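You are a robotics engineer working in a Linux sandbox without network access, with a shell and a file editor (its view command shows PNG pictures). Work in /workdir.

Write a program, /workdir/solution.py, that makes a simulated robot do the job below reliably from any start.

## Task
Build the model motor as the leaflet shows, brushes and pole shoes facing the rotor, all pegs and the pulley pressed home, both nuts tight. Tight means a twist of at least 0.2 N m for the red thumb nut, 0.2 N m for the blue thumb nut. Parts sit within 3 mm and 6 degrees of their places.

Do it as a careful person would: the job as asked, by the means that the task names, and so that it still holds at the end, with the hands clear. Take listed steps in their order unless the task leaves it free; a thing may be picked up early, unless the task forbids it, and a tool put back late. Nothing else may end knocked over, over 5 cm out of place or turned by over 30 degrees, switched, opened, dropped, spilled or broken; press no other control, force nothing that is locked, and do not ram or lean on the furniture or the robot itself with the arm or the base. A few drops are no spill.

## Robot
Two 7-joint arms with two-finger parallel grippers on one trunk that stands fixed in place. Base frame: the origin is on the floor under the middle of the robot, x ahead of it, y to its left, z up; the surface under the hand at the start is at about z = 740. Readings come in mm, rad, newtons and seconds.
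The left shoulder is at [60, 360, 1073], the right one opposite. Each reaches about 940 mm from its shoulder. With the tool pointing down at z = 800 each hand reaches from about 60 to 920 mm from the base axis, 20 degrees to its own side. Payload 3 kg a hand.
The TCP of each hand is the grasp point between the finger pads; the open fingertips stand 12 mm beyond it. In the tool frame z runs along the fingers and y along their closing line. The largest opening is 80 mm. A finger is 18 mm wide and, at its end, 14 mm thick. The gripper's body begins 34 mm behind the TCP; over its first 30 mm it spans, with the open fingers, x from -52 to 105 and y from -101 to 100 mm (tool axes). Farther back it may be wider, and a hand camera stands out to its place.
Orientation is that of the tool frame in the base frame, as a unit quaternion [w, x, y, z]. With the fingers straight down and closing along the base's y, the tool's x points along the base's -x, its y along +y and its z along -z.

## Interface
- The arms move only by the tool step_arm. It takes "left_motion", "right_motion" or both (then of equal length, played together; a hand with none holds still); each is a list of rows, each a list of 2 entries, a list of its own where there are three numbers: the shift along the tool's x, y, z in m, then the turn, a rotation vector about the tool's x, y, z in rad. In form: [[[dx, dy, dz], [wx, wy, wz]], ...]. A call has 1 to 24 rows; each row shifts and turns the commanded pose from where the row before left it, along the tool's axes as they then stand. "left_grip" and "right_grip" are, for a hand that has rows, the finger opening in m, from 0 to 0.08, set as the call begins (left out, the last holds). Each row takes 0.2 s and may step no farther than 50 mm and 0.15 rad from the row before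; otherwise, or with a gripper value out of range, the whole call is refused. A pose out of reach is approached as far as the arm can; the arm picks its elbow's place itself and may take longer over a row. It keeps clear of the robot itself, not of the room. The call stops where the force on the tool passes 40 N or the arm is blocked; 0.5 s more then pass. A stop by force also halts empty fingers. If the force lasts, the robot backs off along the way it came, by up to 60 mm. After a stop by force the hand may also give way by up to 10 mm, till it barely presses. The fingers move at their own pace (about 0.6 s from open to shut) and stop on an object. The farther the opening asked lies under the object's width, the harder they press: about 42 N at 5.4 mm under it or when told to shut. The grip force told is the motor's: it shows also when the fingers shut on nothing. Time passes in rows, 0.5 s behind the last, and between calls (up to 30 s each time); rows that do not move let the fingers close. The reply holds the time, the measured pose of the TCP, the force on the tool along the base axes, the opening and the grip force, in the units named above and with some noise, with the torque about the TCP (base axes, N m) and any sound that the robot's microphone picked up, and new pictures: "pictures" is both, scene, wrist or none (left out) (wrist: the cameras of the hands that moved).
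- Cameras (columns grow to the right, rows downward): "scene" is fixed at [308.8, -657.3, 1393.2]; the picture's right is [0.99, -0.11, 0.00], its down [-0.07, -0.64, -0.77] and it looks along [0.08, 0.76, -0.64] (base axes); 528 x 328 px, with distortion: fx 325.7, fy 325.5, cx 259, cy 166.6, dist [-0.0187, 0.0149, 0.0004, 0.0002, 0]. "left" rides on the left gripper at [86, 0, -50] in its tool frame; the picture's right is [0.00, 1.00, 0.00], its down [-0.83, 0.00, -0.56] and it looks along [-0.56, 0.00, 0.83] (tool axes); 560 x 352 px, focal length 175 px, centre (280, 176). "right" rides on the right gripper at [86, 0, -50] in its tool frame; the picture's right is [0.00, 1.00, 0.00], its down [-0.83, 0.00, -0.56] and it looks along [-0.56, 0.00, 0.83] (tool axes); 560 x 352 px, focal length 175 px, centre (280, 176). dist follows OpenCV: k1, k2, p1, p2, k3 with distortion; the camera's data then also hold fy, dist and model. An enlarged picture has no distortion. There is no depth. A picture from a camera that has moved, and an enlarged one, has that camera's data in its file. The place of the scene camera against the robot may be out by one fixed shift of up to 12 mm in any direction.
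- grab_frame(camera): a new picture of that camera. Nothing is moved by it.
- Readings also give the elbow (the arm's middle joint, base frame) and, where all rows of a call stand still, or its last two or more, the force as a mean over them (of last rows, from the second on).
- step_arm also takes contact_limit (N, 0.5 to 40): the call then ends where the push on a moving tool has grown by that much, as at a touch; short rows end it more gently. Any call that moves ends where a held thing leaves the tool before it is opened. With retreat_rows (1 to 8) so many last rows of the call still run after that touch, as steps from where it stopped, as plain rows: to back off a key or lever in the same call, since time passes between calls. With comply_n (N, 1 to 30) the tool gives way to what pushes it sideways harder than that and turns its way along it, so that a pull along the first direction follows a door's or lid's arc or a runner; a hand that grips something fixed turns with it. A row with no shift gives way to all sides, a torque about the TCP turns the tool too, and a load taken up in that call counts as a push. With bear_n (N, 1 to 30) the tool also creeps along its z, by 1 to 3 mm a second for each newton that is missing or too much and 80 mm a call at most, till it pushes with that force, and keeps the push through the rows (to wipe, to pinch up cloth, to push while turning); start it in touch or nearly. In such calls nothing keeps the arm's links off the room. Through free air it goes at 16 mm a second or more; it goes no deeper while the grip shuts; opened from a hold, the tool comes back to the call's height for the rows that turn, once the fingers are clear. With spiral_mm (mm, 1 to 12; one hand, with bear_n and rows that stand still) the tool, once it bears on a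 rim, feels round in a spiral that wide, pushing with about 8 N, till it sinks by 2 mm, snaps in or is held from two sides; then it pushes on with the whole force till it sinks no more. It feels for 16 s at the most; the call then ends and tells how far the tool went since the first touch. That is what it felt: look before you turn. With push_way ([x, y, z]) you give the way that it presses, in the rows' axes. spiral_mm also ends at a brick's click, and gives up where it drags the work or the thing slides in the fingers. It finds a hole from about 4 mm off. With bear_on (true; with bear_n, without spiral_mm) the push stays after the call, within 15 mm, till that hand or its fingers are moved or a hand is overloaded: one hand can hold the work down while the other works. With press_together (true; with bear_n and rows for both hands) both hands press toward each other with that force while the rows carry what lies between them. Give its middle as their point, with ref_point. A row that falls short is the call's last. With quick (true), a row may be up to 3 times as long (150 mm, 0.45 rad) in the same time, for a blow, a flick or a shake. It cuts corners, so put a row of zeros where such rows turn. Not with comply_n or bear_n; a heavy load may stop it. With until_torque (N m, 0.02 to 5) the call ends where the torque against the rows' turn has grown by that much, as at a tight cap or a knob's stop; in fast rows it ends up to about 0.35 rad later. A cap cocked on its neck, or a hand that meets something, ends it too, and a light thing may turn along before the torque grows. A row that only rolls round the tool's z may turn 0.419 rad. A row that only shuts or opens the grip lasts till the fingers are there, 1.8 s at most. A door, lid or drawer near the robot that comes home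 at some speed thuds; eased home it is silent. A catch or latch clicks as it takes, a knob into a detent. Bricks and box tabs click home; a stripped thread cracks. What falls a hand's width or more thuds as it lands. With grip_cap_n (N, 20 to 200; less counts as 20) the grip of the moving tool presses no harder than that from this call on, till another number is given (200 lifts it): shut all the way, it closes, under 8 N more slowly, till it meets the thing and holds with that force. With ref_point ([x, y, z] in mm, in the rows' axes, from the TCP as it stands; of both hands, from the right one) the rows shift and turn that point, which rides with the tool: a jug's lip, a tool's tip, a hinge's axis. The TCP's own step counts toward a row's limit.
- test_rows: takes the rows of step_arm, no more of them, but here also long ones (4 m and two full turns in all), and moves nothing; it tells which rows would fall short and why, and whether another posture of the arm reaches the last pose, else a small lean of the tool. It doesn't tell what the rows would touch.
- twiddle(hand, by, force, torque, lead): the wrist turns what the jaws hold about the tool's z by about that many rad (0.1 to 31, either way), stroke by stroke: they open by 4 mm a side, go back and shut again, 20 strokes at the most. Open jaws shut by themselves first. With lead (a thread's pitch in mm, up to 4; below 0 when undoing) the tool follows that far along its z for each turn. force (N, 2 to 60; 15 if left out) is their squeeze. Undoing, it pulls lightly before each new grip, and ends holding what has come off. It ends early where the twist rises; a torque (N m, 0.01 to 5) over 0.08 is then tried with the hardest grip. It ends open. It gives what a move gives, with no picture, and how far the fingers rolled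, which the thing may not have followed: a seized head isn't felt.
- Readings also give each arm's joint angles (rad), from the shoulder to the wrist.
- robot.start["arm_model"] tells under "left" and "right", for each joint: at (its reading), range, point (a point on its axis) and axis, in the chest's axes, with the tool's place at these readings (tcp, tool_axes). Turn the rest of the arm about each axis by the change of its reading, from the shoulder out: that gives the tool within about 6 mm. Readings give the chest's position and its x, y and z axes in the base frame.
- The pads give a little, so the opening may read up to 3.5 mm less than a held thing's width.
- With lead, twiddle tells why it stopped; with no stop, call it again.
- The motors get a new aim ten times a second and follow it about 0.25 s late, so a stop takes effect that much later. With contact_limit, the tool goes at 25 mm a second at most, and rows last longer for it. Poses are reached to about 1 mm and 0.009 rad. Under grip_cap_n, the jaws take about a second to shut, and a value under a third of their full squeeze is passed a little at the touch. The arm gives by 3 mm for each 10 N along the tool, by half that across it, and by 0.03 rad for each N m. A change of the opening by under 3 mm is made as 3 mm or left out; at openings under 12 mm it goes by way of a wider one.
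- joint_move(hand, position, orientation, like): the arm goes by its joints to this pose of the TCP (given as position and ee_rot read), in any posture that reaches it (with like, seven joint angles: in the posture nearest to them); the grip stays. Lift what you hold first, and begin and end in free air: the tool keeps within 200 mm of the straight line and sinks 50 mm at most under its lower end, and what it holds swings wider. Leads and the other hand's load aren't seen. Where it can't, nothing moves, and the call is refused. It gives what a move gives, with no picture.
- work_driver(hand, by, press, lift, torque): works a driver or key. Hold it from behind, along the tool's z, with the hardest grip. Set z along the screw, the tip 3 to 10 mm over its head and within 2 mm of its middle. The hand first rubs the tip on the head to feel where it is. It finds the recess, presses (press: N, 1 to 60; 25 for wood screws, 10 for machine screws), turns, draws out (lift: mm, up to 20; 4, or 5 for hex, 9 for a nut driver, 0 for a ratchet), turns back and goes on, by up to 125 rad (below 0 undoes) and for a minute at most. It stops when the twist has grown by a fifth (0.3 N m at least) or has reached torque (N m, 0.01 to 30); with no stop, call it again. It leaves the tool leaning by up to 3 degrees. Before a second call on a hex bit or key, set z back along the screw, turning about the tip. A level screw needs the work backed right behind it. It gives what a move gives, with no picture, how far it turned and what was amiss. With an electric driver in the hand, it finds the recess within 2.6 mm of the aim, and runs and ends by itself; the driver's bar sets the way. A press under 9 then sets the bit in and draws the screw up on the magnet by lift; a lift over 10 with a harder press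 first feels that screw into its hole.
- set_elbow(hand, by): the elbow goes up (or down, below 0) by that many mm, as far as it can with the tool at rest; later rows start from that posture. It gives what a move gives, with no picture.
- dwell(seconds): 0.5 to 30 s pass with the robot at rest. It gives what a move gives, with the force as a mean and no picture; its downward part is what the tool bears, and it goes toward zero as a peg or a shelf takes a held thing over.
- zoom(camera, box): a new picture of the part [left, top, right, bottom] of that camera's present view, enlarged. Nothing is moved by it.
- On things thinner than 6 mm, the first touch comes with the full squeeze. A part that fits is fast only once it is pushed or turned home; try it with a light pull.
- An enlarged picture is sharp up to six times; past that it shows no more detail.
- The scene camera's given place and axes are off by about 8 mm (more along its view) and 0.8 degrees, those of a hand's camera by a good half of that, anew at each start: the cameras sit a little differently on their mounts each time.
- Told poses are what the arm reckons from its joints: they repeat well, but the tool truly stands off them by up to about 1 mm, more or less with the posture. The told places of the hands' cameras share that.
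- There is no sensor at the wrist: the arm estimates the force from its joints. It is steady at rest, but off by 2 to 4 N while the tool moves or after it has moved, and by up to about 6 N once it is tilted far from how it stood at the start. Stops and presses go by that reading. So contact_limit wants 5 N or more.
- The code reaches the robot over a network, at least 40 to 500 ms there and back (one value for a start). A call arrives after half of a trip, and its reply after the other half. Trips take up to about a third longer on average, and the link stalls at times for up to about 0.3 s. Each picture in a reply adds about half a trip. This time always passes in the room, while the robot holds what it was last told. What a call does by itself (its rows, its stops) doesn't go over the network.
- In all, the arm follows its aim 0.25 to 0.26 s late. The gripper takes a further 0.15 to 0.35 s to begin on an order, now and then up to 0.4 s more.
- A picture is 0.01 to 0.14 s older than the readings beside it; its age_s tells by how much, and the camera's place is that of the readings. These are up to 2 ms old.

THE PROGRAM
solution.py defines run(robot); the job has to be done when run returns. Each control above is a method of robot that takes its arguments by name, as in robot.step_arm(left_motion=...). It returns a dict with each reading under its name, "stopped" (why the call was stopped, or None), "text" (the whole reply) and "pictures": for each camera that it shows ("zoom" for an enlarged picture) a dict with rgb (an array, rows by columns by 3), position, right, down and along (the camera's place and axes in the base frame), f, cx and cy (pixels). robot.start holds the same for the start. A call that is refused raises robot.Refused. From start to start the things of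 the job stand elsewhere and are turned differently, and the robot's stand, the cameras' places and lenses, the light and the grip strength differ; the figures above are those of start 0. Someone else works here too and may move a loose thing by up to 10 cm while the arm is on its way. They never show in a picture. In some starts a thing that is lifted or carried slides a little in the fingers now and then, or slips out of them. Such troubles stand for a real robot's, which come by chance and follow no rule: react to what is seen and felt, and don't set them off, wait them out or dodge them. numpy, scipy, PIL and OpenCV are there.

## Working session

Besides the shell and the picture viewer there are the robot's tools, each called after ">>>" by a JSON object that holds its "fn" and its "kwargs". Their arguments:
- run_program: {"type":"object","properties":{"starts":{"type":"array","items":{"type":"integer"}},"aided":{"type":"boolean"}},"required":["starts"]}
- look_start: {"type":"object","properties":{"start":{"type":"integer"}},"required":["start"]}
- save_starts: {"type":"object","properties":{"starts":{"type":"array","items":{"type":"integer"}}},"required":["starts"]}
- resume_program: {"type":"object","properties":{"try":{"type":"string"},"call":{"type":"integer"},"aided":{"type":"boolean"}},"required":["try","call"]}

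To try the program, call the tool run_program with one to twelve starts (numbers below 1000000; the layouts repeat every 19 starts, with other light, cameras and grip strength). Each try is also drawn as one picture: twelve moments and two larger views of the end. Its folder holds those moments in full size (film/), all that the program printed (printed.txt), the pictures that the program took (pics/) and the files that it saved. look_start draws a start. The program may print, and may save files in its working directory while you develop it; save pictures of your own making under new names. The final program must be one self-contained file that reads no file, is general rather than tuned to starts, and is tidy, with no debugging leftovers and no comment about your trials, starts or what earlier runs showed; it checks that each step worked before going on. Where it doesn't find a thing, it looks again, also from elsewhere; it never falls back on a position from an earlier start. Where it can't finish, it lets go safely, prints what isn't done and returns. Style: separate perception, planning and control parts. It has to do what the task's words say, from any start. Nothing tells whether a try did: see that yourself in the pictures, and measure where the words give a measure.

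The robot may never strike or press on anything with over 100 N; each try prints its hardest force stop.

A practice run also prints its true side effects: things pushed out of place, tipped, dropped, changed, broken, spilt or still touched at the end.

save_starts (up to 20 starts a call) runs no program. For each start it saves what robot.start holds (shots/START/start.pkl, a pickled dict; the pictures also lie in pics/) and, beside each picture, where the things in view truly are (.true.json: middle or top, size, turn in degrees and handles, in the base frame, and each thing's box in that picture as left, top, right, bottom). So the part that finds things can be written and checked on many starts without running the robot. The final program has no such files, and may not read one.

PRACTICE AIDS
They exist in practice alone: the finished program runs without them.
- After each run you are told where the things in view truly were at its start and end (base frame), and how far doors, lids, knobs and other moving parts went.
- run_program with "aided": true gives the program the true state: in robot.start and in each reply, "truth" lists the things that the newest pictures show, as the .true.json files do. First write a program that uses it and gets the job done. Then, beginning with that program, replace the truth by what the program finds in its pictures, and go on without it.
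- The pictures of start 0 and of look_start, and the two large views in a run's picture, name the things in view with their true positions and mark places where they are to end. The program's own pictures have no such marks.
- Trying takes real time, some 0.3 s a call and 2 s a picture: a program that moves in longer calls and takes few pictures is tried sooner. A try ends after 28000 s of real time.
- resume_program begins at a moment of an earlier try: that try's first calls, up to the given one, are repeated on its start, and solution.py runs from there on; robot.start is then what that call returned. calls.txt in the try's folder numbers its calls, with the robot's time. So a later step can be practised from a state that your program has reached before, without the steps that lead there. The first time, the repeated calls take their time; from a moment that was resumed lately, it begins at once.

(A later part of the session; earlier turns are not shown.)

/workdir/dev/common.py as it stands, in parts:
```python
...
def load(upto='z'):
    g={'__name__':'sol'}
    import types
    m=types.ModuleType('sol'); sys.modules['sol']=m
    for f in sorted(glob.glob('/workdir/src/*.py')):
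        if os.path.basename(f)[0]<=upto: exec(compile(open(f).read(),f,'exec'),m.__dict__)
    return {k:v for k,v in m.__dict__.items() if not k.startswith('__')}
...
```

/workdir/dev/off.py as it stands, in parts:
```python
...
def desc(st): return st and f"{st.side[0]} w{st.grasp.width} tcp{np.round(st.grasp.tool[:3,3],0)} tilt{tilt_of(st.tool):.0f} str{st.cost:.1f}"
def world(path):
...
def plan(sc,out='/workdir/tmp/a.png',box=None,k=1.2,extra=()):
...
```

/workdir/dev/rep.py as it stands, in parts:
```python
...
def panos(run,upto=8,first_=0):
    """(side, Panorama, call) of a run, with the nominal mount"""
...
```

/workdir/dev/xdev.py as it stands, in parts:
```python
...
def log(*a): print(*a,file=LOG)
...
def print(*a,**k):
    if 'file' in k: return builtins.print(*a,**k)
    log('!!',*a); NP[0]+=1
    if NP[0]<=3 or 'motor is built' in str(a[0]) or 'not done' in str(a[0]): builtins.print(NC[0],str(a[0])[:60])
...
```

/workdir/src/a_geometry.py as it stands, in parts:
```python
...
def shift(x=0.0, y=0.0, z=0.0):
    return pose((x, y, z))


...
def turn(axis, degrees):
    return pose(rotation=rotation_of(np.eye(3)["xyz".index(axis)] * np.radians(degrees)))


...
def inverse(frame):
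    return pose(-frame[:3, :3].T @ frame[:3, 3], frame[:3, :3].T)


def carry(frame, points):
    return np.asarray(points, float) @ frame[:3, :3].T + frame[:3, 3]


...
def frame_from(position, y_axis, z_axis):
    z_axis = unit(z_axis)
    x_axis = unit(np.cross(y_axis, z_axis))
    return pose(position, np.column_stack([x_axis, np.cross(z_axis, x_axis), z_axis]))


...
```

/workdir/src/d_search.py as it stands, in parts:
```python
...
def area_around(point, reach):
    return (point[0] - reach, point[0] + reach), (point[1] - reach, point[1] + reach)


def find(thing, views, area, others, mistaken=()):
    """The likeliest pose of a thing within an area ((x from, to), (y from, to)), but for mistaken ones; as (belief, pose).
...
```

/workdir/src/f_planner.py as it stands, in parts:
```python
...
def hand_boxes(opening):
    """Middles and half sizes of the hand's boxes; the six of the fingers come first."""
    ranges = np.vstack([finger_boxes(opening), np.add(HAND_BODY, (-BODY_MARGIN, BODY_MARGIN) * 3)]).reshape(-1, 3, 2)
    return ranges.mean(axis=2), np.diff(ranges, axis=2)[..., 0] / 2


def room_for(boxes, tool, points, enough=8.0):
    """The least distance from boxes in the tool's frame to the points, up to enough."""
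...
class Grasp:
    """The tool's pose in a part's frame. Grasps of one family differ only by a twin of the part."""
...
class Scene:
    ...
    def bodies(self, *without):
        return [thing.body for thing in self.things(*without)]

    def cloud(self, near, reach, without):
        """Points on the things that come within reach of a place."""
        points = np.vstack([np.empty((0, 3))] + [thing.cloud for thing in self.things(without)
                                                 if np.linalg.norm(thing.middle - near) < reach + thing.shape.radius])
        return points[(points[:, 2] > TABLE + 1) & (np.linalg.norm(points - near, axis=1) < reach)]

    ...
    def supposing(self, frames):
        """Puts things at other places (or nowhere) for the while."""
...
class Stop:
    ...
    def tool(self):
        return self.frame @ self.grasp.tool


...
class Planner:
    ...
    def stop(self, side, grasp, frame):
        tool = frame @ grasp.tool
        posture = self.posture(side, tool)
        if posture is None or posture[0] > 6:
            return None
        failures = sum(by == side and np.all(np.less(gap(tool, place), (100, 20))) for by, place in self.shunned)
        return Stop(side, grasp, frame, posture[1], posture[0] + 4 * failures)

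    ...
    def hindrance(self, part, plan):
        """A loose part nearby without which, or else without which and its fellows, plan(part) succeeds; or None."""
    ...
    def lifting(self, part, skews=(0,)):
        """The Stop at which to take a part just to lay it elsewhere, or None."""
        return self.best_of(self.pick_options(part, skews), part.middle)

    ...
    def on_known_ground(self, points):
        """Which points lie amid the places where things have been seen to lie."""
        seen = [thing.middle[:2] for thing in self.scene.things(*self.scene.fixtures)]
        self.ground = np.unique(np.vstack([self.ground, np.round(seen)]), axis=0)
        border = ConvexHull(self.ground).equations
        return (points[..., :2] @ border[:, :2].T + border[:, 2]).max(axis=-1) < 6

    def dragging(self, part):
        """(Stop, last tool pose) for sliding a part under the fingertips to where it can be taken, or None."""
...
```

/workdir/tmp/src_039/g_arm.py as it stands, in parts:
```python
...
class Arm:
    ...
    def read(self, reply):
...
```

```bash
cd /workdir/runs && for s in 0 1 2 3 4; do echo "##### $s"; grep -E '^!!|located' 041_start$s/log.txt | sed -e "s/'centre'/c/; s/'size'/sz/; s/array//g" | cut -c1-170; done
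```

```text
##### 0
!! the bridge has moved
  located bridge (([701., 189., 745.]), ([-0., -0.,  1.])) TRUE [{c: [701.0, 189.0, 745.0], sz: [24.0, 94.0, 10.0], 'yaw': -176.0, 'tilt': 0, 'foot_top_z': [740.0, 750.0]
!! DROP white post [ 346. -223.  822.] from seat [-155. -215.   46.]
!! the white post has slipped out of the left hand
  located white post (([ 345., -222.,  747.]), ([1., 0., 0.])) TRUE [{c: [345.0, -223.0, 747.0], sz: [14.0, 48.0, 55.0], 'yaw': 105.0, 'tilt': 90, 'foot_top_z': [740.0, 7
!! DROP rotor [384.  23. 815.] from seat [-117.  -27.   17.]
!! the rotor has slipped out of the left hand
  located rotor (([384.,  23., 770.]), ([ 0., -0.,  1.])) TRUE [{c: [384.0, 23.0, 770.0], sz: [40.0, 40.0, 173.0], 'yaw': -179.0, 'tilt': 90, 'foot_top_z': [746.0, 793.0]
!! DROP first coil [534.  43. 936.] from seat [  0.   1. 104.]
!! the first coil has slipped out of the right hand
  located first coil False TRUE [{c: [533.0, 44.0, 853.0], sz: [37.0, 37.0, 27.0], 'yaw': 157.0, 'tilt': 15, 'foot_top_z': [834.0, 873.0]}]
!! the first coil was not found
  located first coil False TRUE [{c: [533.0, 44.0, 853.0], sz: [37.0, 37.0, 27.0], 'yaw': 157.0, 'tilt': 15, 'foot_top_z': [834.0, 873.0]}]
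!! the first coil was not found
  located first coil False TRUE [{c: [533.0, 44.0, 853.0], sz: [37.0, 37.0, 27.0], 'yaw': 157.0, 'tilt': 15, 'foot_top_z': [834.0, 873.0]}]
!! the first coil was not found
  located first coil (([411., 185., 753.]), ([-0., -0.,  1.])) TRUE [{c: [533.0, 44.0, 853.0], sz: [37.0, 37.0, 27.0], 'yaw': 157.0, 'tilt': 15, 'foot_top_z': [834.0, 873
!! the first coil does not go in
!! the first coil does not go in
!! not done: first coil, second coil, bridge, red nut, blue nut
##### 1
!! DROP black cap [500. 124. 861.] from seat [ 0. -0. 56.]
!! the black cap has slipped out of the right hand
  located black cap (([498., 133., 788.]), ([ 0.26, -0.  ,  0.97])) TRUE [{c: [500.0, 124.0, 815.0], sz: [14.0, 48.0, 25.0], 'yaw': -90.0, 'tilt': 2, 'foot_top_z': [802.0
!! the black cap is not where it was seen
  located black cap (([498., 145., 763.]), ([0.23, 0.01, 0.97])) TRUE [{c: [500.0, 124.0, 815.0], sz: [14.0, 48.0, 25.0], 'yaw': -90.0, 'tilt': 2, 'foot_top_z': [802.0, 8
!! the black cap is not where it was seen
  located black cap False TRUE [{c: [500.0, 124.0, 815.0], sz: [14.0, 48.0, 25.0], 'yaw': -90.0, 'tilt': 2, 'foot_top_z': [802.0, 827.0]}]
!! the black cap was not found
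  located black cap False TRUE [{c: [500.0, 124.0, 815.0], sz: [14.0, 48.0, 25.0], 'yaw': -90.0, 'tilt': 2, 'foot_top_z': [802.0, 827.0]}]
!! the black cap was not found
  located black cap False TRUE [{c: [500.0, 124.0, 815.0], sz: [14.0, 48.0, 25.0], 'yaw': -90.0, 'tilt': 2, 'foot_top_z': [802.0, 827.0]}]
!! the black cap was not found
!! not done: black cap, white cap, pulley, yellow brush holder, green brush holder, red pole shoe, blue pole shoe, first coil, second coil, bridge, red nut, blue nut
##### 2
  located blue pole shoe (([ 547., -263.,  770.]), ([ 0.01, -0.84,  0.54])) TRUE [{c: [547.0, -262.0, 770.0], sz: [36.0, 30.0, 117.0], 'yaw': -90.0, 'tilt': 58, 'foot_top
!! DROP black post [586.  39. 791.] from seat [135.  15.  15.]
!! the black post has slipped out of the left hand
  located black post (([585.,  55., 747.]), ([ 1.,  0., -0.])) TRUE [{c: [585.0, 56.0, 747.0], sz: [14.0, 48.0, 55.0], 'yaw': 136.0, 'tilt': 90, 'foot_top_z': [740.0, 754
!! DROP rotor [289. -29. 845.] from seat [-161.   21.   48.]
!! the rotor has slipped out of the right hand
  located rotor (([289., -29., 770.]), ([-0.,  0.,  1.])) TRUE [{c: [288.0, -29.0, 770.0], sz: [40.0, 40.0, 173.0], 'yaw': -174.0, 'tilt': 90, 'foot_top_z': [746.0, 793.0
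!! DROP yellow brush holder [377.  88. 792.] from seat [-45.  98.  13.]
!! the yellow brush holder has slipped out of the left hand
  located yellow brush holder (([376.,  85., 747.]), ([-1., -0.,  0.])) TRUE [{c: [376.0, 85.0, 747.0], sz: [14.0, 36.0, 62.0], 'yaw': 70.0, 'tilt': 90, 'foot_top_z': [74
!! the yellow brush holder has to be taken afresh
!! the yellow brush holder has to be taken afresh
!! DROP blue pole shoe [ 548. -263.  845.] from seat [  69. -204.   38.]
!! the blue pole shoe has slipped out of the right hand
  located blue pole shoe (([ 507., -268.,  774.]), ([-0.04, -0.97,  0.22])) TRUE [{c: [507.0, -267.0, 773.0], sz: [36.0, 30.0, 117.0], 'yaw': -104.0, 'tilt': 77, 'foot_to
!! DROP second coil [417. -59. 936.] from seat [ -0.  -0. 104.]
!! the second coil has slipped out of the right hand
  located second coil False TRUE [{c: [417.0, -59.0, 832.0], sz: [37.0, 37.0, 27.0], 'yaw': 106.0, 'tilt': 0, 'foot_top_z': [818.0, 845.0]}]
!! the second coil was not found
  located second coil False TRUE [{c: [417.0, -59.0, 832.0], sz: [37.0, 37.0, 27.0], 'yaw': 106.0, 'tilt': 0, 'foot_top_z': [818.0, 845.0]}]
!! the second coil was not found
  located second coil False TRUE [{c: [417.0, -59.0, 832.0], sz: [37.0, 37.0, 27.0], 'yaw': 106.0, 'tilt': 0, 'foot_top_z': [818.0, 845.0]}]
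!! the second coil was not found
  located second coil False TRUE [{c: [417.0, -59.0, 832.0], sz: [37.0, 37.0, 27.0], 'yaw': 106.0, 'tilt': 0, 'foot_top_z': [818.0, 845.0]}]
!! the second coil was not found
  located second coil False TRUE [{c: [417.0, -59.0, 832.0], sz: [37.0, 37.0, 27.0], 'yaw': 106.0, 'tilt': 0, 'foot_top_z': [818.0, 845.0]}]
!! the second coil was not found
!! not done: second coil, bridge, red nut, blue nut
##### 3
!! DROP blue pole shoe [ 500. -193.  843.] from seat [ -29. -184.   37.]
!! the blue pole shoe has slipped out of the right hand
  located blue pole shoe (([ 483., -164.,  773.]), ([-0.  , -0.99,  0.14])) TRUE [{c: [483.0, -164.0, 773.0], sz: [36.0, 30.0, 117.0], 'yaw': -67.0, 'tilt': 82, 'foot_top
!! DROP black post [670. 290. 902.] from seat [170. 215. 127.]
!! the black post has slipped out of the left hand
  located black post (([666., 298., 747.]), ([ 1.,  0., -0.])) TRUE [{c: [666.0, 298.0, 747.0], sz: [14.0, 48.0, 55.0], 'yaw': 120.0, 'tilt': 90, 'foot_top_z': [740.0, 75
!! DROP black cap [483. 341. 828.] from seat [-17. 267.  22.]
!! the black cap has slipped out of the left hand
  located black cap (([432., 315., 747.]), ([ 1., -0., -0.])) TRUE [{c: [432.0, 315.0, 747.0], sz: [14.0, 48.0, 25.0], 'yaw': -60.0, 'tilt': 90, 'foot_top_z': [740.0, 754
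!! DROP white cap [500. -58. 861.] from seat [-0. -1. 56.]
!! the white cap has slipped out of the right hand
  located white cap (([ 686., -127.,  753.]), ([-0.04, -0.01,  1.  ])) TRUE [{c: [500.0, -58.0, 814.0], sz: [14.0, 48.0, 25.0], 'yaw': 90.0, 'tilt': 0, 'foot_top_z': [802
!! the white cap could not be gripped as planned
  located white cap False TRUE [{c: [500.0, -58.0, 814.0], sz: [14.0, 48.0, 25.0], 'yaw': 90.0, 'tilt': 0, 'foot_top_z': [802.0, 827.0]}]
!! the white cap was not found
  located white cap False TRUE [{c: [500.0, -58.0, 814.0], sz: [14.0, 48.0, 25.0], 'yaw': 90.0, 'tilt': 0, 'foot_top_z': [802.0, 827.0]}]
!! the white cap was not found
  located white cap False TRUE [{c: [500.0, -58.0, 814.0], sz: [14.0, 48.0, 25.0], 'yaw': 90.0, 'tilt': 0, 'foot_top_z': [802.0, 827.0]}]
!! the white cap was not found
  located white cap False TRUE [{c: [500.0, -58.0, 814.0], sz: [14.0, 48.0, 25.0], 'yaw': 90.0, 'tilt': 0, 'foot_top_z': [802.0, 827.0]}]
!! the white cap was not found
!! not done: white cap, pulley, yellow brush holder, green brush holder, red pole shoe, blue pole shoe, first coil, second coil, bridge, red nut, blue nut
##### 4
!! the black post has moved
  located black post (([314., 229., 747.]), ([1., 0., 0.])) TRUE [{c: [314.0, 229.0, 747.0], sz: [14.0, 48.0, 55.0], 'yaw': -150.0, 'tilt': 90, 'foot_top_z': [740.0, 754.
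!! DROP black cap [500.  68. 837.] from seat [ 51. 143.  31.]
!! the black cap has slipped out of the left hand
  located black cap (([494.,  70., 772.]), ([0.11, 0.  , 0.99])) TRUE [{c: [500.0, 68.0, 767.0], sz: [14.0, 48.0, 25.0], 'yaw': -87.0, 'tilt': 90, 'foot_top_z': [760.0, 7
!! the black cap has moved
  located black cap (([496.,  67., 772.]), ([ 0.11, -0.  ,  0.99])) TRUE [{c: [500.0, 68.0, 767.0], sz: [14.0, 48.0, 25.0], 'yaw': -87.0, 'tilt': 90, 'foot_top_z': [760.0
!! the black cap has moved
  located black cap (([501.,  68., 767.]), ([1., 0., 0.])) TRUE [{c: [500.0, 68.0, 767.0], sz: [14.0, 48.0, 25.0], 'yaw': -87.0, 'tilt': 90, 'foot_top_z': [760.0, 774.0]}
!! DROP white cap [ 474. -342.  813.] from seat [  24. -134.    7.]
!! the white cap has slipped out of the left hand
  located white cap (([ 475., -342.,  767.]), ([1., 0., 0.])) TRUE [{c: [474.0, -343.0, 767.0], sz: [14.0, 48.0, 25.0], 'yaw': -89.0, 'tilt': 90, 'foot_top_z': [760.0, 77
!! the pulley has to be taken afresh
!! DROP yellow brush holder [462. 175. 792.] from seat [ 40. 284.  13.]
!! the yellow brush holder has slipped out of the left hand
  located yellow brush holder (([456., 176., 747.]), ([ 1.,  0., -0.])) TRUE [{c: [456.0, 176.0, 747.0], sz: [14.0, 36.0, 62.0], 'yaw': -156.0, 'tilt': 90, 'foot_top_z': 
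!! DROP blue pole shoe [448.  31. 928.] from seat [-31. 188. 121.]
!! the blue pole shoe has slipped out of the right hand
  located blue pole shoe (([481., -33., 766.]), ([-0.34, -0.94, -0.01])) TRUE [{c: [480.0, -33.0, 766.0], sz: [36.0, 30.0, 117.0], 'yaw': 39.0, 'tilt': 90, 'foot_top_z': 
!! DROP first coil [ 355. -310.  799.] from seat [-128. -152.  -33.]
!! the first coil has slipped out of the right hand
  located first coil (([ 360., -309.,  754.]), ([-0., -0.,  1.])) TRUE [{c: [360.0, -310.0, 753.0], sz: [37.0, 37.0, 27.0], 'yaw': 89.0, 'tilt': 0, 'foot_top_z': [740.0, 
!! the motor is built
```

```bash
cd /workdir/runs && for s in 5 6 7 9 13; do echo "##### $s"; grep -E '^!!|located' 041_start$s/log.txt | grep -v 'has slipped' | sed -e "s/'centre'/c/; s/'size'/sz/; s/array//g; s/, sz.*//" | cut -c1-150; done
```

```text
##### 5
!! the black cap has moved
  located black cap (([469., 273., 747.]), ([ 1., -0.,  0.])) TRUE [{c: [469.0, 273.0, 747.0]
!! DROP black cap [ 498. -120.  865.] from seat [ -52. -244.   60.]
  located black cap (([ 379., -134.,  747.]), ([1., 0., 0.])) TRUE [{c: [379.0, -133.0, 747.0]
!! DROP white cap [ 753. -226.  792.] from seat [ 203. -219.  -13.]
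  located white cap (([ 750., -230.,  747.]), ([ 1., -0., -0.])) TRUE [{c: [750.0, -230.0, 747.0]
!! DROP pulley [ 453. -169.  807.] from seat [ -97. -137.    9.]
  located pulley (([ 454., -170.,  762.]), ([0.01, 0.35, 0.93])) TRUE [{c: [453.0, -170.0, 762.0]
!! DROP yellow brush holder [650. 356. 792.] from seat [127. 265.  13.]
  located yellow brush holder (([651., 374., 747.]), ([ 1., -0.,  0.])) TRUE [{c: [651.0, 374.0, 747.0]
!! DROP blue pole shoe [ 565. -342.  829.] from seat [ -15. -385.   22.]
  located blue pole shoe (([ 564., -340.,  754.]), ([ 0.  , -0.99,  0.14])) TRUE [{c: [564.0, -340.0, 753.0]
!! DROP red nut [518.  43. 918.] from seat [ 1.  0. 55.]
  located red nut (([515., 180., 747.]), ([0., 0., 1.])) TRUE [{c: [516.0, 181.0, 747.0]
!! the red nut is not where it was seen
  located red nut (([442., 242., 747.]), ([ 0., -0.,  1.])) TRUE [{c: [444.0, 243.0, 750.0]
!! the red nut is not where it was seen
!! not done: red nut, blue nut
##### 6
!! DROP white post [ 549. -158.  836.] from seat [-1. -0. 60.]
  located white post (([ 549., -158.,  787.]), ([ 0.12, -0.04,  0.99])) TRUE [{c: [550.0, -156.0, 787.0]
!! DROP rotor [ 550. -100.  854.] from seat [ 1. -0. 56.]
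  located rotor (([ 549., -100.,  797.]), ([-0.  , -0.04,  1.  ])) TRUE [{c: [549.0, -100.0, 798.0]
!! DROP yellow brush holder [490.  14. 856.] from seat [-32.  72.  77.]
  located yellow brush holder (([506.,  26., 747.]), ([-1.,  0.,  0.])) TRUE [{c: [506.0, 26.0, 747.0]
!! no hand can take the yellow brush holder
!! no hand can take the yellow brush holder
!! no hand can take the yellow brush holder
!! no hand can take the yellow brush holder
!! no hand can take the yellow brush holder
!! not done: yellow brush holder, green brush holder, red pole shoe, blue pole shoe, first coil, second coil, bridge, red nut, blue nut
##### 7
!! DROP black cap [584.  -6. 791.] from seat [135. -31. -14.]
  located black cap (([585.,  -7., 747.]), ([ 1., -0.,  0.])) TRUE [{c: [584.0, -7.0, 747.0]
!! DROP pulley [ 309. -261.  836.] from seat [-142. -130.   38.]
  located pulley (([ 256., -165.,  748.]), ([1., 0., 0.])) TRUE [{c: [261.0, -164.0, 751.0]
  located pulley (([ 496., -244.,  768.]), ([ 1.,  0., -0.])) TRUE [{c: [496.0, -244.0, 768.0]
  located pulley (([ 456., -256.,  777.]), ([0.  , 0.17, 0.99])) TRUE [{c: [456.0, -256.0, 777.0]
!! DROP red pole shoe [421. -56. 867.] from seat [-0.  0. 60.]
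  located red pole shoe False TRUE [{c: [422.0, -57.0, 808.0]
!! the red pole shoe was not found
  located red pole shoe False TRUE [{c: [422.0, -57.0, 808.0]
!! the red pole shoe was not found
  located red pole shoe False TRUE [{c: [422.0, -57.0, 808.0]
!! the red pole shoe was not found
  located red pole shoe False TRUE [{c: [422.0, -57.0, 808.0]
!! the red pole shoe was not found
  located red pole shoe False TRUE [{c: [422.0, -57.0, 808.0]
!! the red pole shoe was not found
!! not done: red pole shoe, blue pole shoe, first coil, second coil, bridge, red nut, blue nut
##### 9
!! DROP white post [ 267. -420.  792.] from seat [-184. -212.   16.]
  located white post (([ 261., -418.,  747.]), ([1., 0., 0.])) TRUE [{c: [261.0, -418.0, 747.0]
!! the pulley has to be taken afresh
!! DROP green brush holder [441.  12. 899.] from seat [-36. 121. 120.]
  located green brush holder (([322.,  53., 747.]), ([-1.,  0., -0.])) TRUE [{c: [322.0, 54.0, 747.0]
!! DROP red pole shoe [450.  20. 871.] from seat [ 29. 178.  64.]
  located red pole shoe (([448.,  20., 775.]), ([-0.,  1.,  0.])) TRUE [{c: [449.0, 20.0, 775.0]
!! DROP blue pole shoe [500.  67. 843.] from seat [ 21. 225.  37.]
  located blue pole shoe (([532.,  61., 772.]), ([ 0.02, -0.95,  0.3 ])) TRUE [{c: [532.0, 62.0, 771.0]
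!! DROP first coil [ 279. -318.  797.] from seat [-204. -161.  -35.]
  located first coil (([ 286., -324.,  753.]), ([-0., -0.,  1.])) TRUE [{c: [285.0, -324.0, 753.0]
!! the motor is built
##### 13
  located black post (([482., 322., 747.]), ([ 1., -0., -0.])) TRUE [{c: [483.0, 323.0, 747.0]
!! DROP black cap [328. 291. 821.] from seat [-122.  267.   16.]
  located black cap (([330., 301., 747.]), ([ 1., -0., -0.])) TRUE [{c: [330.0, 301.0, 747.0]
!! DROP yellow brush holder [294. 160. 792.] from seat [-127.  171.   13.]
  located yellow brush holder (([294., 161., 747.]), ([ 1., -0.,  0.])) TRUE [{c: [295.0, 161.0, 747.0]
!! DROP blue pole shoe [449. 118. 927.] from seat [-29. 175. 121.]
  located blue pole shoe (([452., 129., 770.]), ([ 0.02, -0.84,  0.54])) TRUE [{c: [453.0, 129.0, 770.0]
!! DROP first coil [483. -56. 906.] from seat [ 0.  1. 75.]
  located first coil (([553.,   1., 754.]), ([-0.01,  0.  ,  1.  ])) TRUE [{c: [553.0, 1.0, 753.0]
!! the first coil has moved
  located first coil (([581., -93., 753.]), ([-0., -0.,  1.])) TRUE [{c: [581.0, -94.0, 753.0]
!! the first coil does not go in
!! the first coil does not go in
!! the first coil does not go in
!! the first coil does not go in
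!! not done: first coil, second coil, bridge, red nut, blue nut
```

```bash
cd /workdir/runs && python3 - <<'E'
import glob,re
for f in sorted(glob.glob('0[23]*/log.txt')+glob.glob('040*/log.txt')):
    L=open(f).read().split('\n')
    for i,l in enumerate(L):
        if 'has slipped' in l:
            calls=[x for x in L[max(0,i-8):i] if re.match(r' \d+ ',x)][-2:]
            pos=[re.findall(r'\[\s*(-?[\d.]+)\s+(-?[\d.]+)\s+(-?[\d.]+)\s*\]',c)[0] for c in calls]
            base=[re.findall(r'\[\s*(-?[\d.]+)\s+(-?[\d.]+)\s+(-?[\d.]+)\s*\]',x)[-1] for x in L[:i] if x.startswith('  mount')][-1:]
            print(f[:-8],l[7:].split(' has')[0],[c.split()[2] for c in calls],[[round(float(v)) for v in p] for p in pos],'base',[[round(float(v)) for v in p[:2]] for p in base])
E
grep -A40 'DROP red nut' 041_start5/log.txt | grep -v '^ [0-9]' | cut -c1-200 | head; grep -v '^ [0-9]' 041_start5/log.txt | tail -42 | cut -c1-180
```

```text
027_start17 white post ['step', 'join'] [[331, -320, 832], [466, -142, 872]] base [[500, -134]]
027_start2 black post ['step', 'step'] [[584, 40, 801], [584, 40, 832]] base [[451, -35]]
032_start39 black post ['step', 'step'] [[558, 402, 800], [558, 402, 830]] base [[499, 66]]
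034_start46 black post ['step', 'step'] [[584, 104, 766], [585, 103, 799]] base [[457, -93]]
034_start49 first coil ['step', 'step'] [[387, 287, 804], [387, 287, 835]] base [[550, 66]]
034_start49 second coil ['step', 'step'] [[462, -94, 835], [462, -95, 865]] base [[550, 66]]
034_start50 first coil ['step', 'step'] [[462, -375, 772], [461, -375, 805]] base [[450, -35]]
039_start56 black post ['join', 'join'] [[449, 641, 1010], [501, 72, 852]] base [[499, 51]]
039_start61 black post ['step', 'step'] [[283, 92, 768], [282, 91, 798]] base [[450, -135]]
039_start61 blue nut ['twid', 'step'] [[484, -160, 876], [484, -160, 876]] base [[450, -135]]
040_start62 blue pole shoe ['step', 'step'] [[564, -331, 800], [565, -332, 832]] base [[550, 66]]
040_start68 white cap ['step', 'join'] [[441, -344, 832], [442, -342, 831]] base [[557, 58]]
040_start69 second coil ['step', 'step'] [[544, 277, 806], [544, 277, 836]] base [[450, -34]]
040_start71 second coil ['step', 'join'] [[637, -168, 866], [572, -135, 904]] base [[500, -84]]
!! DROP red nut [518.  43. 918.] from seat [ 1.  0. 55.]
!! the red nut has slipped out of the left hand
  find red nut 0.72 (array([515., 180., 747.]), array([0., 0., 1.]))
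  located red nut (array([515., 180., 747.]), array([0., 0., 1.])) TRUE [{'centre': [516.0, 181.0, 747.0], 'size': [26.0, 26.0, 14.0], 'yaw': 71.0, 'tilt': 180, 'foot_top_z': [740.0, 754.0]}]
  picking red nut 2s None
  look 934 True sup 0.43/63 [0. 1. 0.][-0.   0.  -0.2]
  look 937 True sup 0.54/48 [0.1 0.1 0.1][-0.  -0.  -0.1]
  load 944 slid=True sup 0.62/72 [ 8.6 -0.1 -4.5][ -0.1 -14.4  -0. ]
  laying red nut 0s l w25.5 tcp[ 0. -7. 10.] tilt1 str0.0 at[445. 243. 753.]
  look 952 True sup 0.49/89 [-1.2 -0.9  0.2][-2.5 -1.6 -0. ]
!! the red nut is not where it was seen
  find red nut 0.77 (array([442., 242., 747.]), array([ 0., -0.,  1.]))
  located red nut (array([442., 242., 747.]), array([ 0., -0.,  1.])) TRUE [{'centre': [444.0, 243.0, 750.0], 'size': [26.0, 26.0, 14.0], 'yaw': 73.0, 'tilt': 166, 'foot_top_z': [7
  picking red nut 1s l w25.5 tcp[-0.  0. 12.] tilt0 str0.0 at[442. 242. 752.]
  look 974 True sup 0.47/90 [-2.  0. -0.][-0. -0. -0.]
  look 977 True sup 0.31/87 [-0.1  0.1 -0.1][-0.   0.1  0.1]
  load 983 slid=True sup 0.56/63 [-1.1  0.   2.2][ 0.1 -2.2  0. ]
  placing red nut 0s l w25.5 tcp[-0. -0. 16.] tilt2 str0.0 at[517.  43. 872.]
  load 987 slid=False sup 0.59/63 [-0.  0.  0.][ 0. -0.  0.]
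  motor 988 True sup 0.66/919 [-0.   0.1 -0.1][-0.1 -0.1 -0.1] [550.43  53.1  762.29]
  load 991 slid=False sup 0.55/63 [-0.  0.  0.][0. 0. 0.]
  motor 992 True sup 0.64/838 [ 0.1 -0.  -0. ][-0.  0. -0.] [550.4   53.04 762.28]
  twist -0.02 [-0.11 -0.03 -0.01]
  twist 0.0 [-0.01  0.02 -0.01]
  twist -0.04 [ 0.05 -0.15 -0.01]
  twist 0.04 [-0.08  0.11  0.  ]
  twist 0.01 [-0.1  -0.08 -0.04]
  seat 1054 proud=-0.27 sup 0.32 0.67 base [ 0.2  0.2 -0.2][0.1 0.1 0. ] felt [-0.7 -0.6  0.6]
  regripping red nut 0s l w25.5 tcp[-0. -0. 12.] tilt0 str0.0 at[518.  43. 868.]
  look 1060 True sup 0.48/90 [ 0.6  0.4 -1. ][-0.   0.4 -0. ]
  look 1063 True sup 0.46/88 [-0.6  0.1 -2.4][ 0.8 -2.9 -0.2]
  twist -0.06 [ 0.14 -0.02  0.08]
  twist -0.08 [ 0.13 -0.02  0.02]
  twist 0.1 [ 0.11 -0.15 -0.07]
  twist -0.01 [ 0.1  -0.09  0.03]
  twist -0.11 [-0.13 -0.09  0.16]
  seat 1128 proud=None sup 0.19 0.66 base [ 0. -0.  0.][ 0. -0.  0.] felt [-0.5 -0.   3.5]
  seat 1150 proud=0.09 sup 0.31 0.70 base [ 0.1  0.  -0. ][ 0.1 -0.1 -0. ] felt [0.2 0.4 1.7]
  regripping red nut 0s l w25.5 tcp[-0. -0. 12.] tilt0 str0.0 at[517.  43. 869.]
  look 1154 True sup 0.57/90 [ 1.7  0.7 -0.8][-1.   0.3 -0. ]
  look 1157 True sup 0.45/78 [-1.3 -0.1 -3.9][ 0.8 -2.9 -0.2]
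  twist 0.0 [-0.09  0.02 -0.01]
  twist -0.01 [-0.09 -0.01  0.09]
  twist 0.17 [ 0.07 -0.06 -0.11]
  twist 0.07 [0.07 0.02 0.01]
  twist -0.01 [ 0.   -0.03  0.02]
  seat 1222 proud=1.22 sup 0.36 0.66 base [ 0.2  0.  -0.3][ 0.   0.1 -0. ] felt [0.1 0.  3.4]
  regripping red nut 0s l w25.5 tcp[ 0.  0. 12.] tilt0 str0.0 at[517.  43. 870.]
  look 1232 False sup 0.31/90 [0. 0. 0.][0. 0. 0.]
!! the red nut is not where it was seen
!! not done: red nut, blue nut
== end 1233 164.834017028
```

```bash
cd /workdir/dev; ls ../runs/041_start6/*.pkl; cat > t2.py <<'E'
from off import *
sc,pl=world('041_start6/ck_end'); p=sc.parts[6]; print(p.frame)
plan(sc,box=(380,700,-230,200),k=2)
E
python3 t2.py
```

```text
../runs/041_start6/ck0.pkl
../runs/041_start6/ck1.pkl
../runs/041_start6/ck2.pkl
../runs/041_start6/ck3.pkl
../runs/041_start6/ck4.pkl
../runs/041_start6/ck5.pkl
../runs/041_start6/ck6.pkl
../runs/041_start6/ck_end.pkl
../runs/041_start6/ck_s.pkl
../runs/041_start6/none328.pkl
../runs/041_start6/none532.pkl
../runs/041_start6/none552.pkl
../runs/041_start6/none572.pkl
../runs/041_start6/none592.pkl
../runs/041_start6/none612.pkl
[[ -0.     0.2    0.98 488.14]
 [  0.     0.98  -0.2   24.6 ]
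 [ -1.     0.    -0.   747.21]
 [  0.     0.     0.     1.  ]]
```

View /workdir/tmp/a.png

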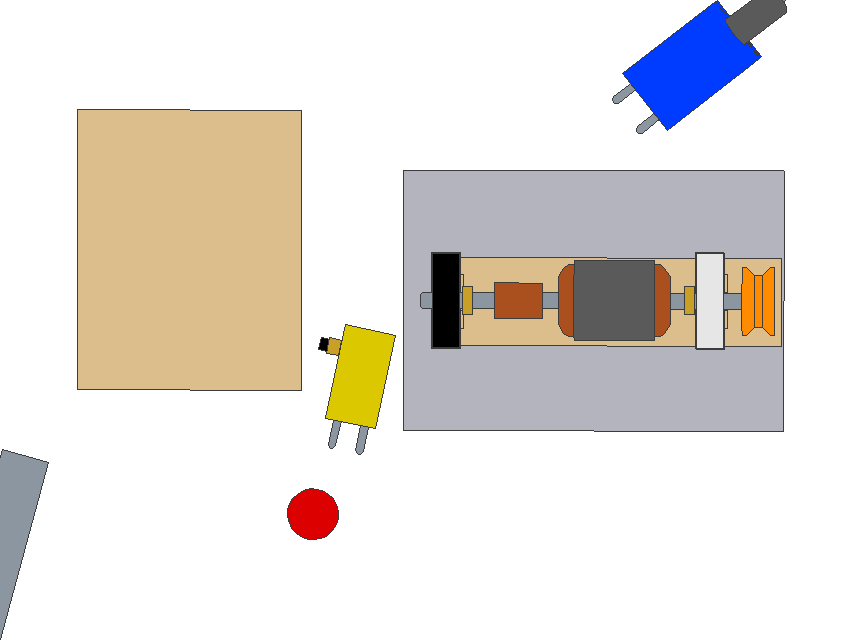

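```bash
cd /workdir/dev; cat > t2.py <<'E'
from off import *
sc,pl=world('041_start6/ck_end'); p=sc.parts[6]
def d(r): return r and (desc(r[0]),np.round(r[1][:3,3]-r[0].tool[:3,3]))
t=time.time(); print(d(pl.dragging(p)),time.time()-t)
with sc.supposing({sc.parts[13]:None}): print(d(pl.dragging(p)))
print(pl.hindrance(p,pl.dragging))
for dx in (-150,-110,-80,-55,-35,55,80,110,150,200):
    with sc.supposing({sc.parts[13]:None,p:shift(dx)@p.frame}): print(dx,desc(pl.lifting(p)),pl.on_known_ground(p.middle))
start=p.frame; centre=carry(start,p.shape.centre); cloud=sc.cloud(centre,380,p)
for yaw in range(0,360,15):
    T=frame_from((*centre[:2],766),turn('z',yaw)[:3,:3]@X,-Z); print(yaw,round(room_for(hand_boxes(0),T,cloud),1),[bool(pl.stop(s,Grasp(inverse(start)@T,0,np.zeros(3)),start)) for s in('left','right')],end='; ')
E
python3 t2.py
```

```text
None 0.7770497798919678
None
None
-150 l w25.5 tcp[-10.   0.  20.] tilt0 str0.0 True
-110 l w25.5 tcp[-10.   0.  20.] tilt0 str0.0 True
-80 l w25.5 tcp[-10.   0.  20.] tilt0 str0.0 True
-55 l w25.5 tcp[-10.   0.  20.] tilt0 str0.0 True
-35 l w25.5 tcp[-10.   0.  20.] tilt0 str0.0 True
55 None True
80 None True
110 None True
150 l w25.5 tcp[-10.   0.  20.] tilt0 str0.0 True
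200 l w25.5 tcp[-10.   0.  20.] tilt0 str0.0 True
0 0.0 [True, False]; 15 0.0 [True, True]; 30 0.0 [True, True]; 45 0.0 [True, True]; 60 0.0 [True, True]; 75 0.0 [True, True]; 90 0.0 [True, True]; 105 0.0 [True, True]; 120 0.0 [True, True]; 135 0.0 [True, True]; 150 0.0 [True, True]; 165 0.0 [True, True]; 180 0.9 [False, True]; 195 0.0 [True, True]; 210 0.0 [True, True]; 225 0.0 [True, True]; 240 0.0 [True, True]; 255 0.0 [True, True]; 270 0.0 [True, True]; 285 0.0 [True, True]; 300 0.0 [True, True]; 315 0.0 [True, True]; 330 0.0 [True, True]; 345 0.0 [True, True]; 
```

```bash
cd /workdir/dev; cat >> rep.py <<'E'
import re
def panos2(run,st,t0,upto=2):
    """panoramas after clock t0, with the logged tool positions and the measured mounts"""
    L=[l.split() for l in open(f'/workdir/runs/{run}/calls.txt')]; G=[(int(l[0]),float(l[1])) for l in L if 'grab_frame' in l and float(l[1])>t0][:upto]
    M=[(float(m[1]),m[2],np.array([float(v) for v in m[3].split()])) for l in open(f'/workdir/runs/{run}/log.txt') if (m:=re.match(r' \d+ ([\d.]+) \w+ (\w) .*\[([-\d. ]+)\] F',l))]
    out=[]
    for (s,v,n),(_,t) in zip(panos(run,upto,G[0][0]),G):
        p=[m for m in M if m[0]<t and m[1]==s[0]][-1][2]
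        if np.linalg.norm(p-v.tool[:3,3])<3: v.tool[:3,3]=p
        v.camera=v.tool@st['arms'][s][0]; out.append(v)
    return out
def drops(run):
    """(part index, part name, clock, place of the drop, truth) for each drop"""
    out=[]; k=None; t=0; pend=None
    for l in open(f'/workdir/runs/{run}/log.txt'):
        if m:=re.match(r' \d+ ([\d.]+) ',l): t=float(m[1])
        if m:=re.match(r'== (\d+) ',l): k=int(m[1])
        if m:=re.match(r'!! DROP (.*?) \[([-\d. ]+)\]',l): pend=(k,m[1],t,np.array([float(v) for v in m[2].split()]))
        if pend and l.startswith('  located '+pend[1]): out.append((*pend,eval(l.split('TRUE')[1]))); pend=None
    return out
E
cat > lost.py <<'E'
from rep import *
only=os.environ.get('ONLY','')
for run in sys.argv[1:]:
    for k,name,t,at,truth in drops(run):
        if only not in name: continue
        ck=f'{run}/ck{k}' if k is not None else f'{run}/ck_s'
        st=pickle.load(open(f'/workdir/runs/{ck}.pkl','rb')); sc,pl=world(ck); p=[q for q in sc.parts if q.name==name][0]
        p.frame=None; p.last_seen=at; V=panos2(run,st,t); t0=time.process_time()
        b,F=find(p,V,area_around(at,200),sc.bodies())
        T=min(truth,key=lambda e:np.linalg.norm(e['centre']-at))
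        print(run,name,f'{b:.2f}',F is not None and (np.round(carry(F,p.shape.middle)-T['centre']).tolist(),round(np.degrees(np.arccos(np.clip(F[2,2],-1,1))))),T['centre'],T['tilt'],f'{time.process_time()-t0:.0f}s',flush=True)
E
(timeout 560 python3 lost.py 041_start0 041_start1 041_start2 041_start3 041_start4 > ../tmp/s1.txt 2>&1 & timeout 560 python3 lost.py 041_start5 041_start6 041_start7 041_start9 041_start13 > ../tmp/s2.txt 2>&1; wait); cat ../tmp/s1.txt ../tmp/s2.txt | cut -c10-
```

```text
0 white post 0.75 ([0.0, 1.0, -0.0], 90) [345.0, -223.0, 747.0] 90 1s
0 rotor 0.60 ([0.0, 0.0, -0.0], 0) [384.0, 23.0, 770.0] 90 9s
0 first coil 0.47 ([-125.0, 143.0, -100.0], 11) [533.0, 44.0, 853.0] 15 4s
1 black cap 0.60 ([-2.0, 11.0, -30.0], 4) [500.0, 124.0, 815.0] 2 12s
2 black post 0.74 ([0.0, -1.0, -0.0], 90) [585.0, 56.0, 747.0] 90 1s
2 rotor 0.70 ([1.0, 0.0, 0.0], 0) [288.0, -29.0, 770.0] 90 5s
2 yellow brush holder 0.82 ([-0.0, 0.0, -0.0], 90) [376.0, 85.0, 747.0] 90 1s
2 blue pole shoe 0.75 ([0.0, -1.0, 1.0], 77) [507.0, -267.0, 773.0] 77 1s
2 second coil 0.23 ([-193.0, 134.0, -72.0], 23) [417.0, -59.0, 832.0] 0 4s
3 blue pole shoe 0.75 ([-0.0, 0.0, 0.0], 82) [483.0, -164.0, 773.0] 82 1s
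3 black post 0.78 ([1.0, -1.0, -0.0], 90) [666.0, 298.0, 747.0] 90 1s
3 black cap 0.78 ([0.0, -1.0, -0.0], 90) [432.0, 315.0, 747.0] 90 1s
3 white cap 0.44 ([185.0, -119.0, -56.0], 7) [500.0, -58.0, 814.0] 0 9s
4 black cap 0.73 ([0.0, 0.0, -0.0], 90) [500.0, 68.0, 767.0] 90 1s
4 white cap 0.75 ([0.0, 1.0, -0.0], 90) [474.0, -343.0, 767.0] 90 1s
4 yellow brush holder 0.85 ([-0.0, -0.0, -0.0], 90) [456.0, 176.0, 747.0] 90 1s
4 blue pole shoe 0.75 ([1.0, 0.0, 0.0], 91) [480.0, -33.0, 766.0] 90 1s
4 first coil 0.89 ([-0.0, 1.0, 1.0], 0) [360.0, -310.0, 753.0] 0 0s
5 black cap 0.75 ([-1.0, -1.0, -0.0], 90) [379.0, -133.0, 747.0] 90 1s
5 white cap 0.69 ([0.0, -1.0, -0.0], 90) [750.0, -230.0, 747.0] 90 6s
5 pulley 0.59 ([1.0, 0.0, 0.0], 21) [453.0, -170.0, 762.0] 90 3s
5 yellow brush holder 0.85 ([0.0, 0.0, -0.0], 90) [651.0, 374.0, 747.0] 90 1s
5 blue pole shoe 0.85 ([0.0, -1.0, 1.0], 82) [564.0, -340.0, 753.0] 82 1s
5 red nut 0.82 ([-0.0, 0.0, -0.0], 180) [516.0, 181.0, 747.0] 180 0s
6 white post 0.49 ([-53.0, 66.0, 10.0], 141) [550.0, -156.0, 787.0] 3 12s
6 rotor 0.60 ([0.0, -1.0, -1.0], 4) [549.0, -100.0, 798.0] 90 8s
6 yellow brush holder 0.79 ([-0.0, 0.0, -0.0], 90) [506.0, 26.0, 747.0] 90 1s
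7 black cap 0.69 ([1.0, 1.0, -0.0], 90) [584.0, -7.0, 747.0] 90 6s
7 pulley 0.88 ([-52.0, 97.0, 3.0], 90) [308.0, -262.0, 745.0] 0 0s
7 red pole shoe 0.24 ([-7.0, -16.0, -30.0], 90) [422.0, -57.0, 808.0] 1 15s
9 white post 0.70 ([0.0, 0.0, -0.0], 90) [261.0, -418.0, 747.0] 90 1s
9 green brush holder 0.83 ([-0.0, -1.0, -0.0], 90) [322.0, 54.0, 747.0] 90 1s
9 red pole shoe 0.82 ([-1.0, -1.0, -0.0], 90) [449.0, 20.0, 775.0] 90 1s
9 blue pole shoe 0.80 ([-0.0, -1.0, -1.0], 73) [532.0, 62.0, 771.0] 73 1s
9 first coil 0.81 ([1.0, 0.0, 0.0], 0) [285.0, -324.0, 753.0] 0 0s
13 black cap 0.79 ([-0.0, -0.0, -0.0], 90) [330.0, 301.0, 747.0] 90 1s
13 yellow brush holder 0.77 ([-0.0, -1.0, -0.0], 90) [295.0, 161.0, 747.0] 90 1s
13 blue pole shoe 0.64 ([-0.0, -1.0, 0.0], 58) [453.0, 129.0, 770.0] 58 13s
13 first coil 0.86 ([0.0, -0.0, 0.0], 0) [553.0, 1.0, 753.0] 0 2s
```

```bash
cd /workdir/runs; grep -v '^ [0-9]' 041_start4/log.txt | grep -A16 'DROP black cap' | cut -c1-140; echo; grep -v '^ [0-9]' 041_start0/log.txt | grep -A32 'DROP first coil' | cut -c1-110;  for s in 0 1 2 3 4 5 6 7 9 13; do sed -n '/== surveyed/,$p' 041_start$s/log.txt | grep '  find' | sed 's/ 0\..*//; s/  find //' | sort | uniq -c | tr '\n' ';' | tr -s ' '; echo; done
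```

```text
!! DROP black cap [500.  68. 837.] from seat [ 51. 143.  31.]
!! the black cap has slipped out of the left hand
  find black cap 0.71 (array([494.,  70., 772.]), array([0.11, 0.  , 0.99]))
  located black cap (array([494.,  70., 772.]), array([0.11, 0.  , 0.99])) TRUE [{'centre': [500.0, 68.0, 767.0], 'size': [14.0, 48.0, 25.0]
  picking black cap 1s l w47.5 tcp[ 1.  0. 11.] tilt9 str0.0 at[494.  70. 781.]
  look 283 True sup 0.32/118 [-0.5  0.2  0.2][-0.2 -0.8 -0.4]
  look 286 False sup 0.17/120 [0. 0. 0.][0. 0. 0.]
!! the black cap has moved
  find black cap 0.67 (array([496.,  67., 772.]), array([ 0.11, -0.  ,  0.99]))
  located black cap (array([496.,  67., 772.]), array([ 0.11, -0.  ,  0.99])) TRUE [{'centre': [500.0, 68.0, 767.0], 'size': [14.0, 48.0, 25
  picking black cap 1s l w47.5 tcp[ 1.  0. 11.] tilt9 str0.0 at[496.  67. 781.]
  look 304 True sup 0.40/116 [ 0.5  0.1 -0.7][-0.1 -6.  -0.1]
  look 307 False sup 0.08/120 [0. 0. 0.][0. 0. 0.]
!! the black cap has moved
  find black cap 0.70 (array([501.,  68., 767.]), array([1., 0., 0.]))
  located black cap (array([501.,  68., 767.]), array([1., 0., 0.])) TRUE [{'centre': [500.0, 68.0, 767.0], 'size': [14.0, 48.0, 25.0], 'yaw
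  picking black cap 2s r w14.5 tcp[10. -0.  8.] tilt0 str0.0 at[496.  68. 777.]

!! DROP first coil [534.  43. 936.] from seat [  0.   1. 104.]
!! the first coil has slipped out of the right hand
  find first coil 0.20 (array([531.,  79., 773.]), array([-0., -0.,  1.]))
  find first coil 0.20 (array([531.,  79., 773.]), array([-0., -0.,  1.]))
  find first coil 0.19 (array([499.,  86., 791.]), array([0.09, 0.93, 0.36]))
  find first coil 0.19 (array([499.,  86., 791.]), array([0.09, 0.93, 0.36]))
  located first coil False TRUE [{'centre': [533.0, 44.0, 853.0], 'size': [37.0, 37.0, 27.0], 'yaw': 157.0, 't
!! the first coil was not found
  find first coil 0.26 (array([486., 116., 776.]), array([0.03, 0.01, 1.  ]))
  find first coil 0.26 (array([486., 116., 776.]), array([0.03, 0.01, 1.  ]))
  find first coil 0.19 (array([ 239., -291.,  762.]), array([0.18, 0.58, 0.8 ]))
  find first coil 0.19 (array([ 239., -291.,  762.]), array([0.18, 0.58, 0.8 ]))
  located first coil False TRUE [{'centre': [533.0, 44.0, 853.0], 'size': [37.0, 37.0, 27.0], 'yaw': 157.0, 't
!! the first coil was not found
  find first coil 0.22 (array([498.,  90., 798.]), array([ 0.96, -0.03,  0.29]))
  find first coil 0.22 (array([498.,  90., 798.]), array([ 0.96, -0.03,  0.29]))
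  find first coil 0.32 (array([272., 158., 763.]), array([0.23, 0.09, 0.97]))
  find first coil 0.32 (array([272., 158., 763.]), array([0.23, 0.09, 0.97]))
  find first coil 0.22 (array([ 270., -116.,  759.]), array([0.21, 0.27, 0.94]))
  located first coil False TRUE [{'centre': [533.0, 44.0, 853.0], 'size': [37.0, 37.0, 27.0], 'yaw': 157.0, 't
!! the first coil was not found
  find first coil 0.24 (array([488., 115., 776.]), array([0.13, 0.  , 0.99]))
  find first coil 0.24 (array([488., 115., 776.]), array([0.13, 0.  , 0.99]))
  find first coil 0.65 (array([411., 185., 753.]), array([-0., -0.,  1.]))
  located first coil (array([411., 185., 753.]), array([-0., -0.,  1.])) TRUE [{'centre': [533.0, 44.0, 853.0]
  look 1048 True sup 0.81/140 [-0.1  0.1 -0.1][-0.2 -0.   1. ]
  look 1051 True sup 0.83/170 [-0.   0.   0.2][-0.   0.   1.5]
  load 1057 slid=False sup 0.75/161 [ 0.  -0.   0.1][-0.   0.2 -0. ]
  laying first coil 0s l w37 tcp[ 0.  0. 20.] tilt0 str0.0 at[500. 268. 780.]
  look 1065 True sup 0.85/157 [-1.3  0.1  0.2][0.  0.  0.8]
  picking first coil 2s l w37 tcp[-0.  0. 20.] tilt0 str0.0 at[500. 267. 780.]
  look 1069 True sup 0.79/158 [ 0.1  0.1 -0.1][0.1 0.  0.8]
  look 1072 True sup 0.78/182 [-0.  -0.1  0.1][0.  0.  0.2]
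 1 bridge; 16 first coil; 1 rotor; 1 white post;
 20 black cap;
 1 black post; 2 blue pole shoe; 1 parts holder; 1 rotor; 21 second coil; 1 yellow brush holder;
 1 black cap; 1 black post; 1 blue pole shoe; 25 white cap;
 3 black cap; 1 black post; 1 blue pole shoe; 1 first coil; 1 parts holder; 1 white cap; 1 yellow brush holder;
 2 black cap; 1 blue pole shoe; 1 pulley; 2 red nut; 1 white cap; 1 yellow brush holder;
 1 rotor; 2 white post; 1 yellow brush holder;
 1 black cap; 3 pulley; 22 red pole shoe;
 1 blue pole shoe; 1 first coil; 1 green brush holder; 1 red pole shoe; 1 white post;
 1 black cap; 1 black post; 3 blue pole shoe; 6 first coil; 1 parts holder; 2 second coil; 1 yellow brush holder;
```

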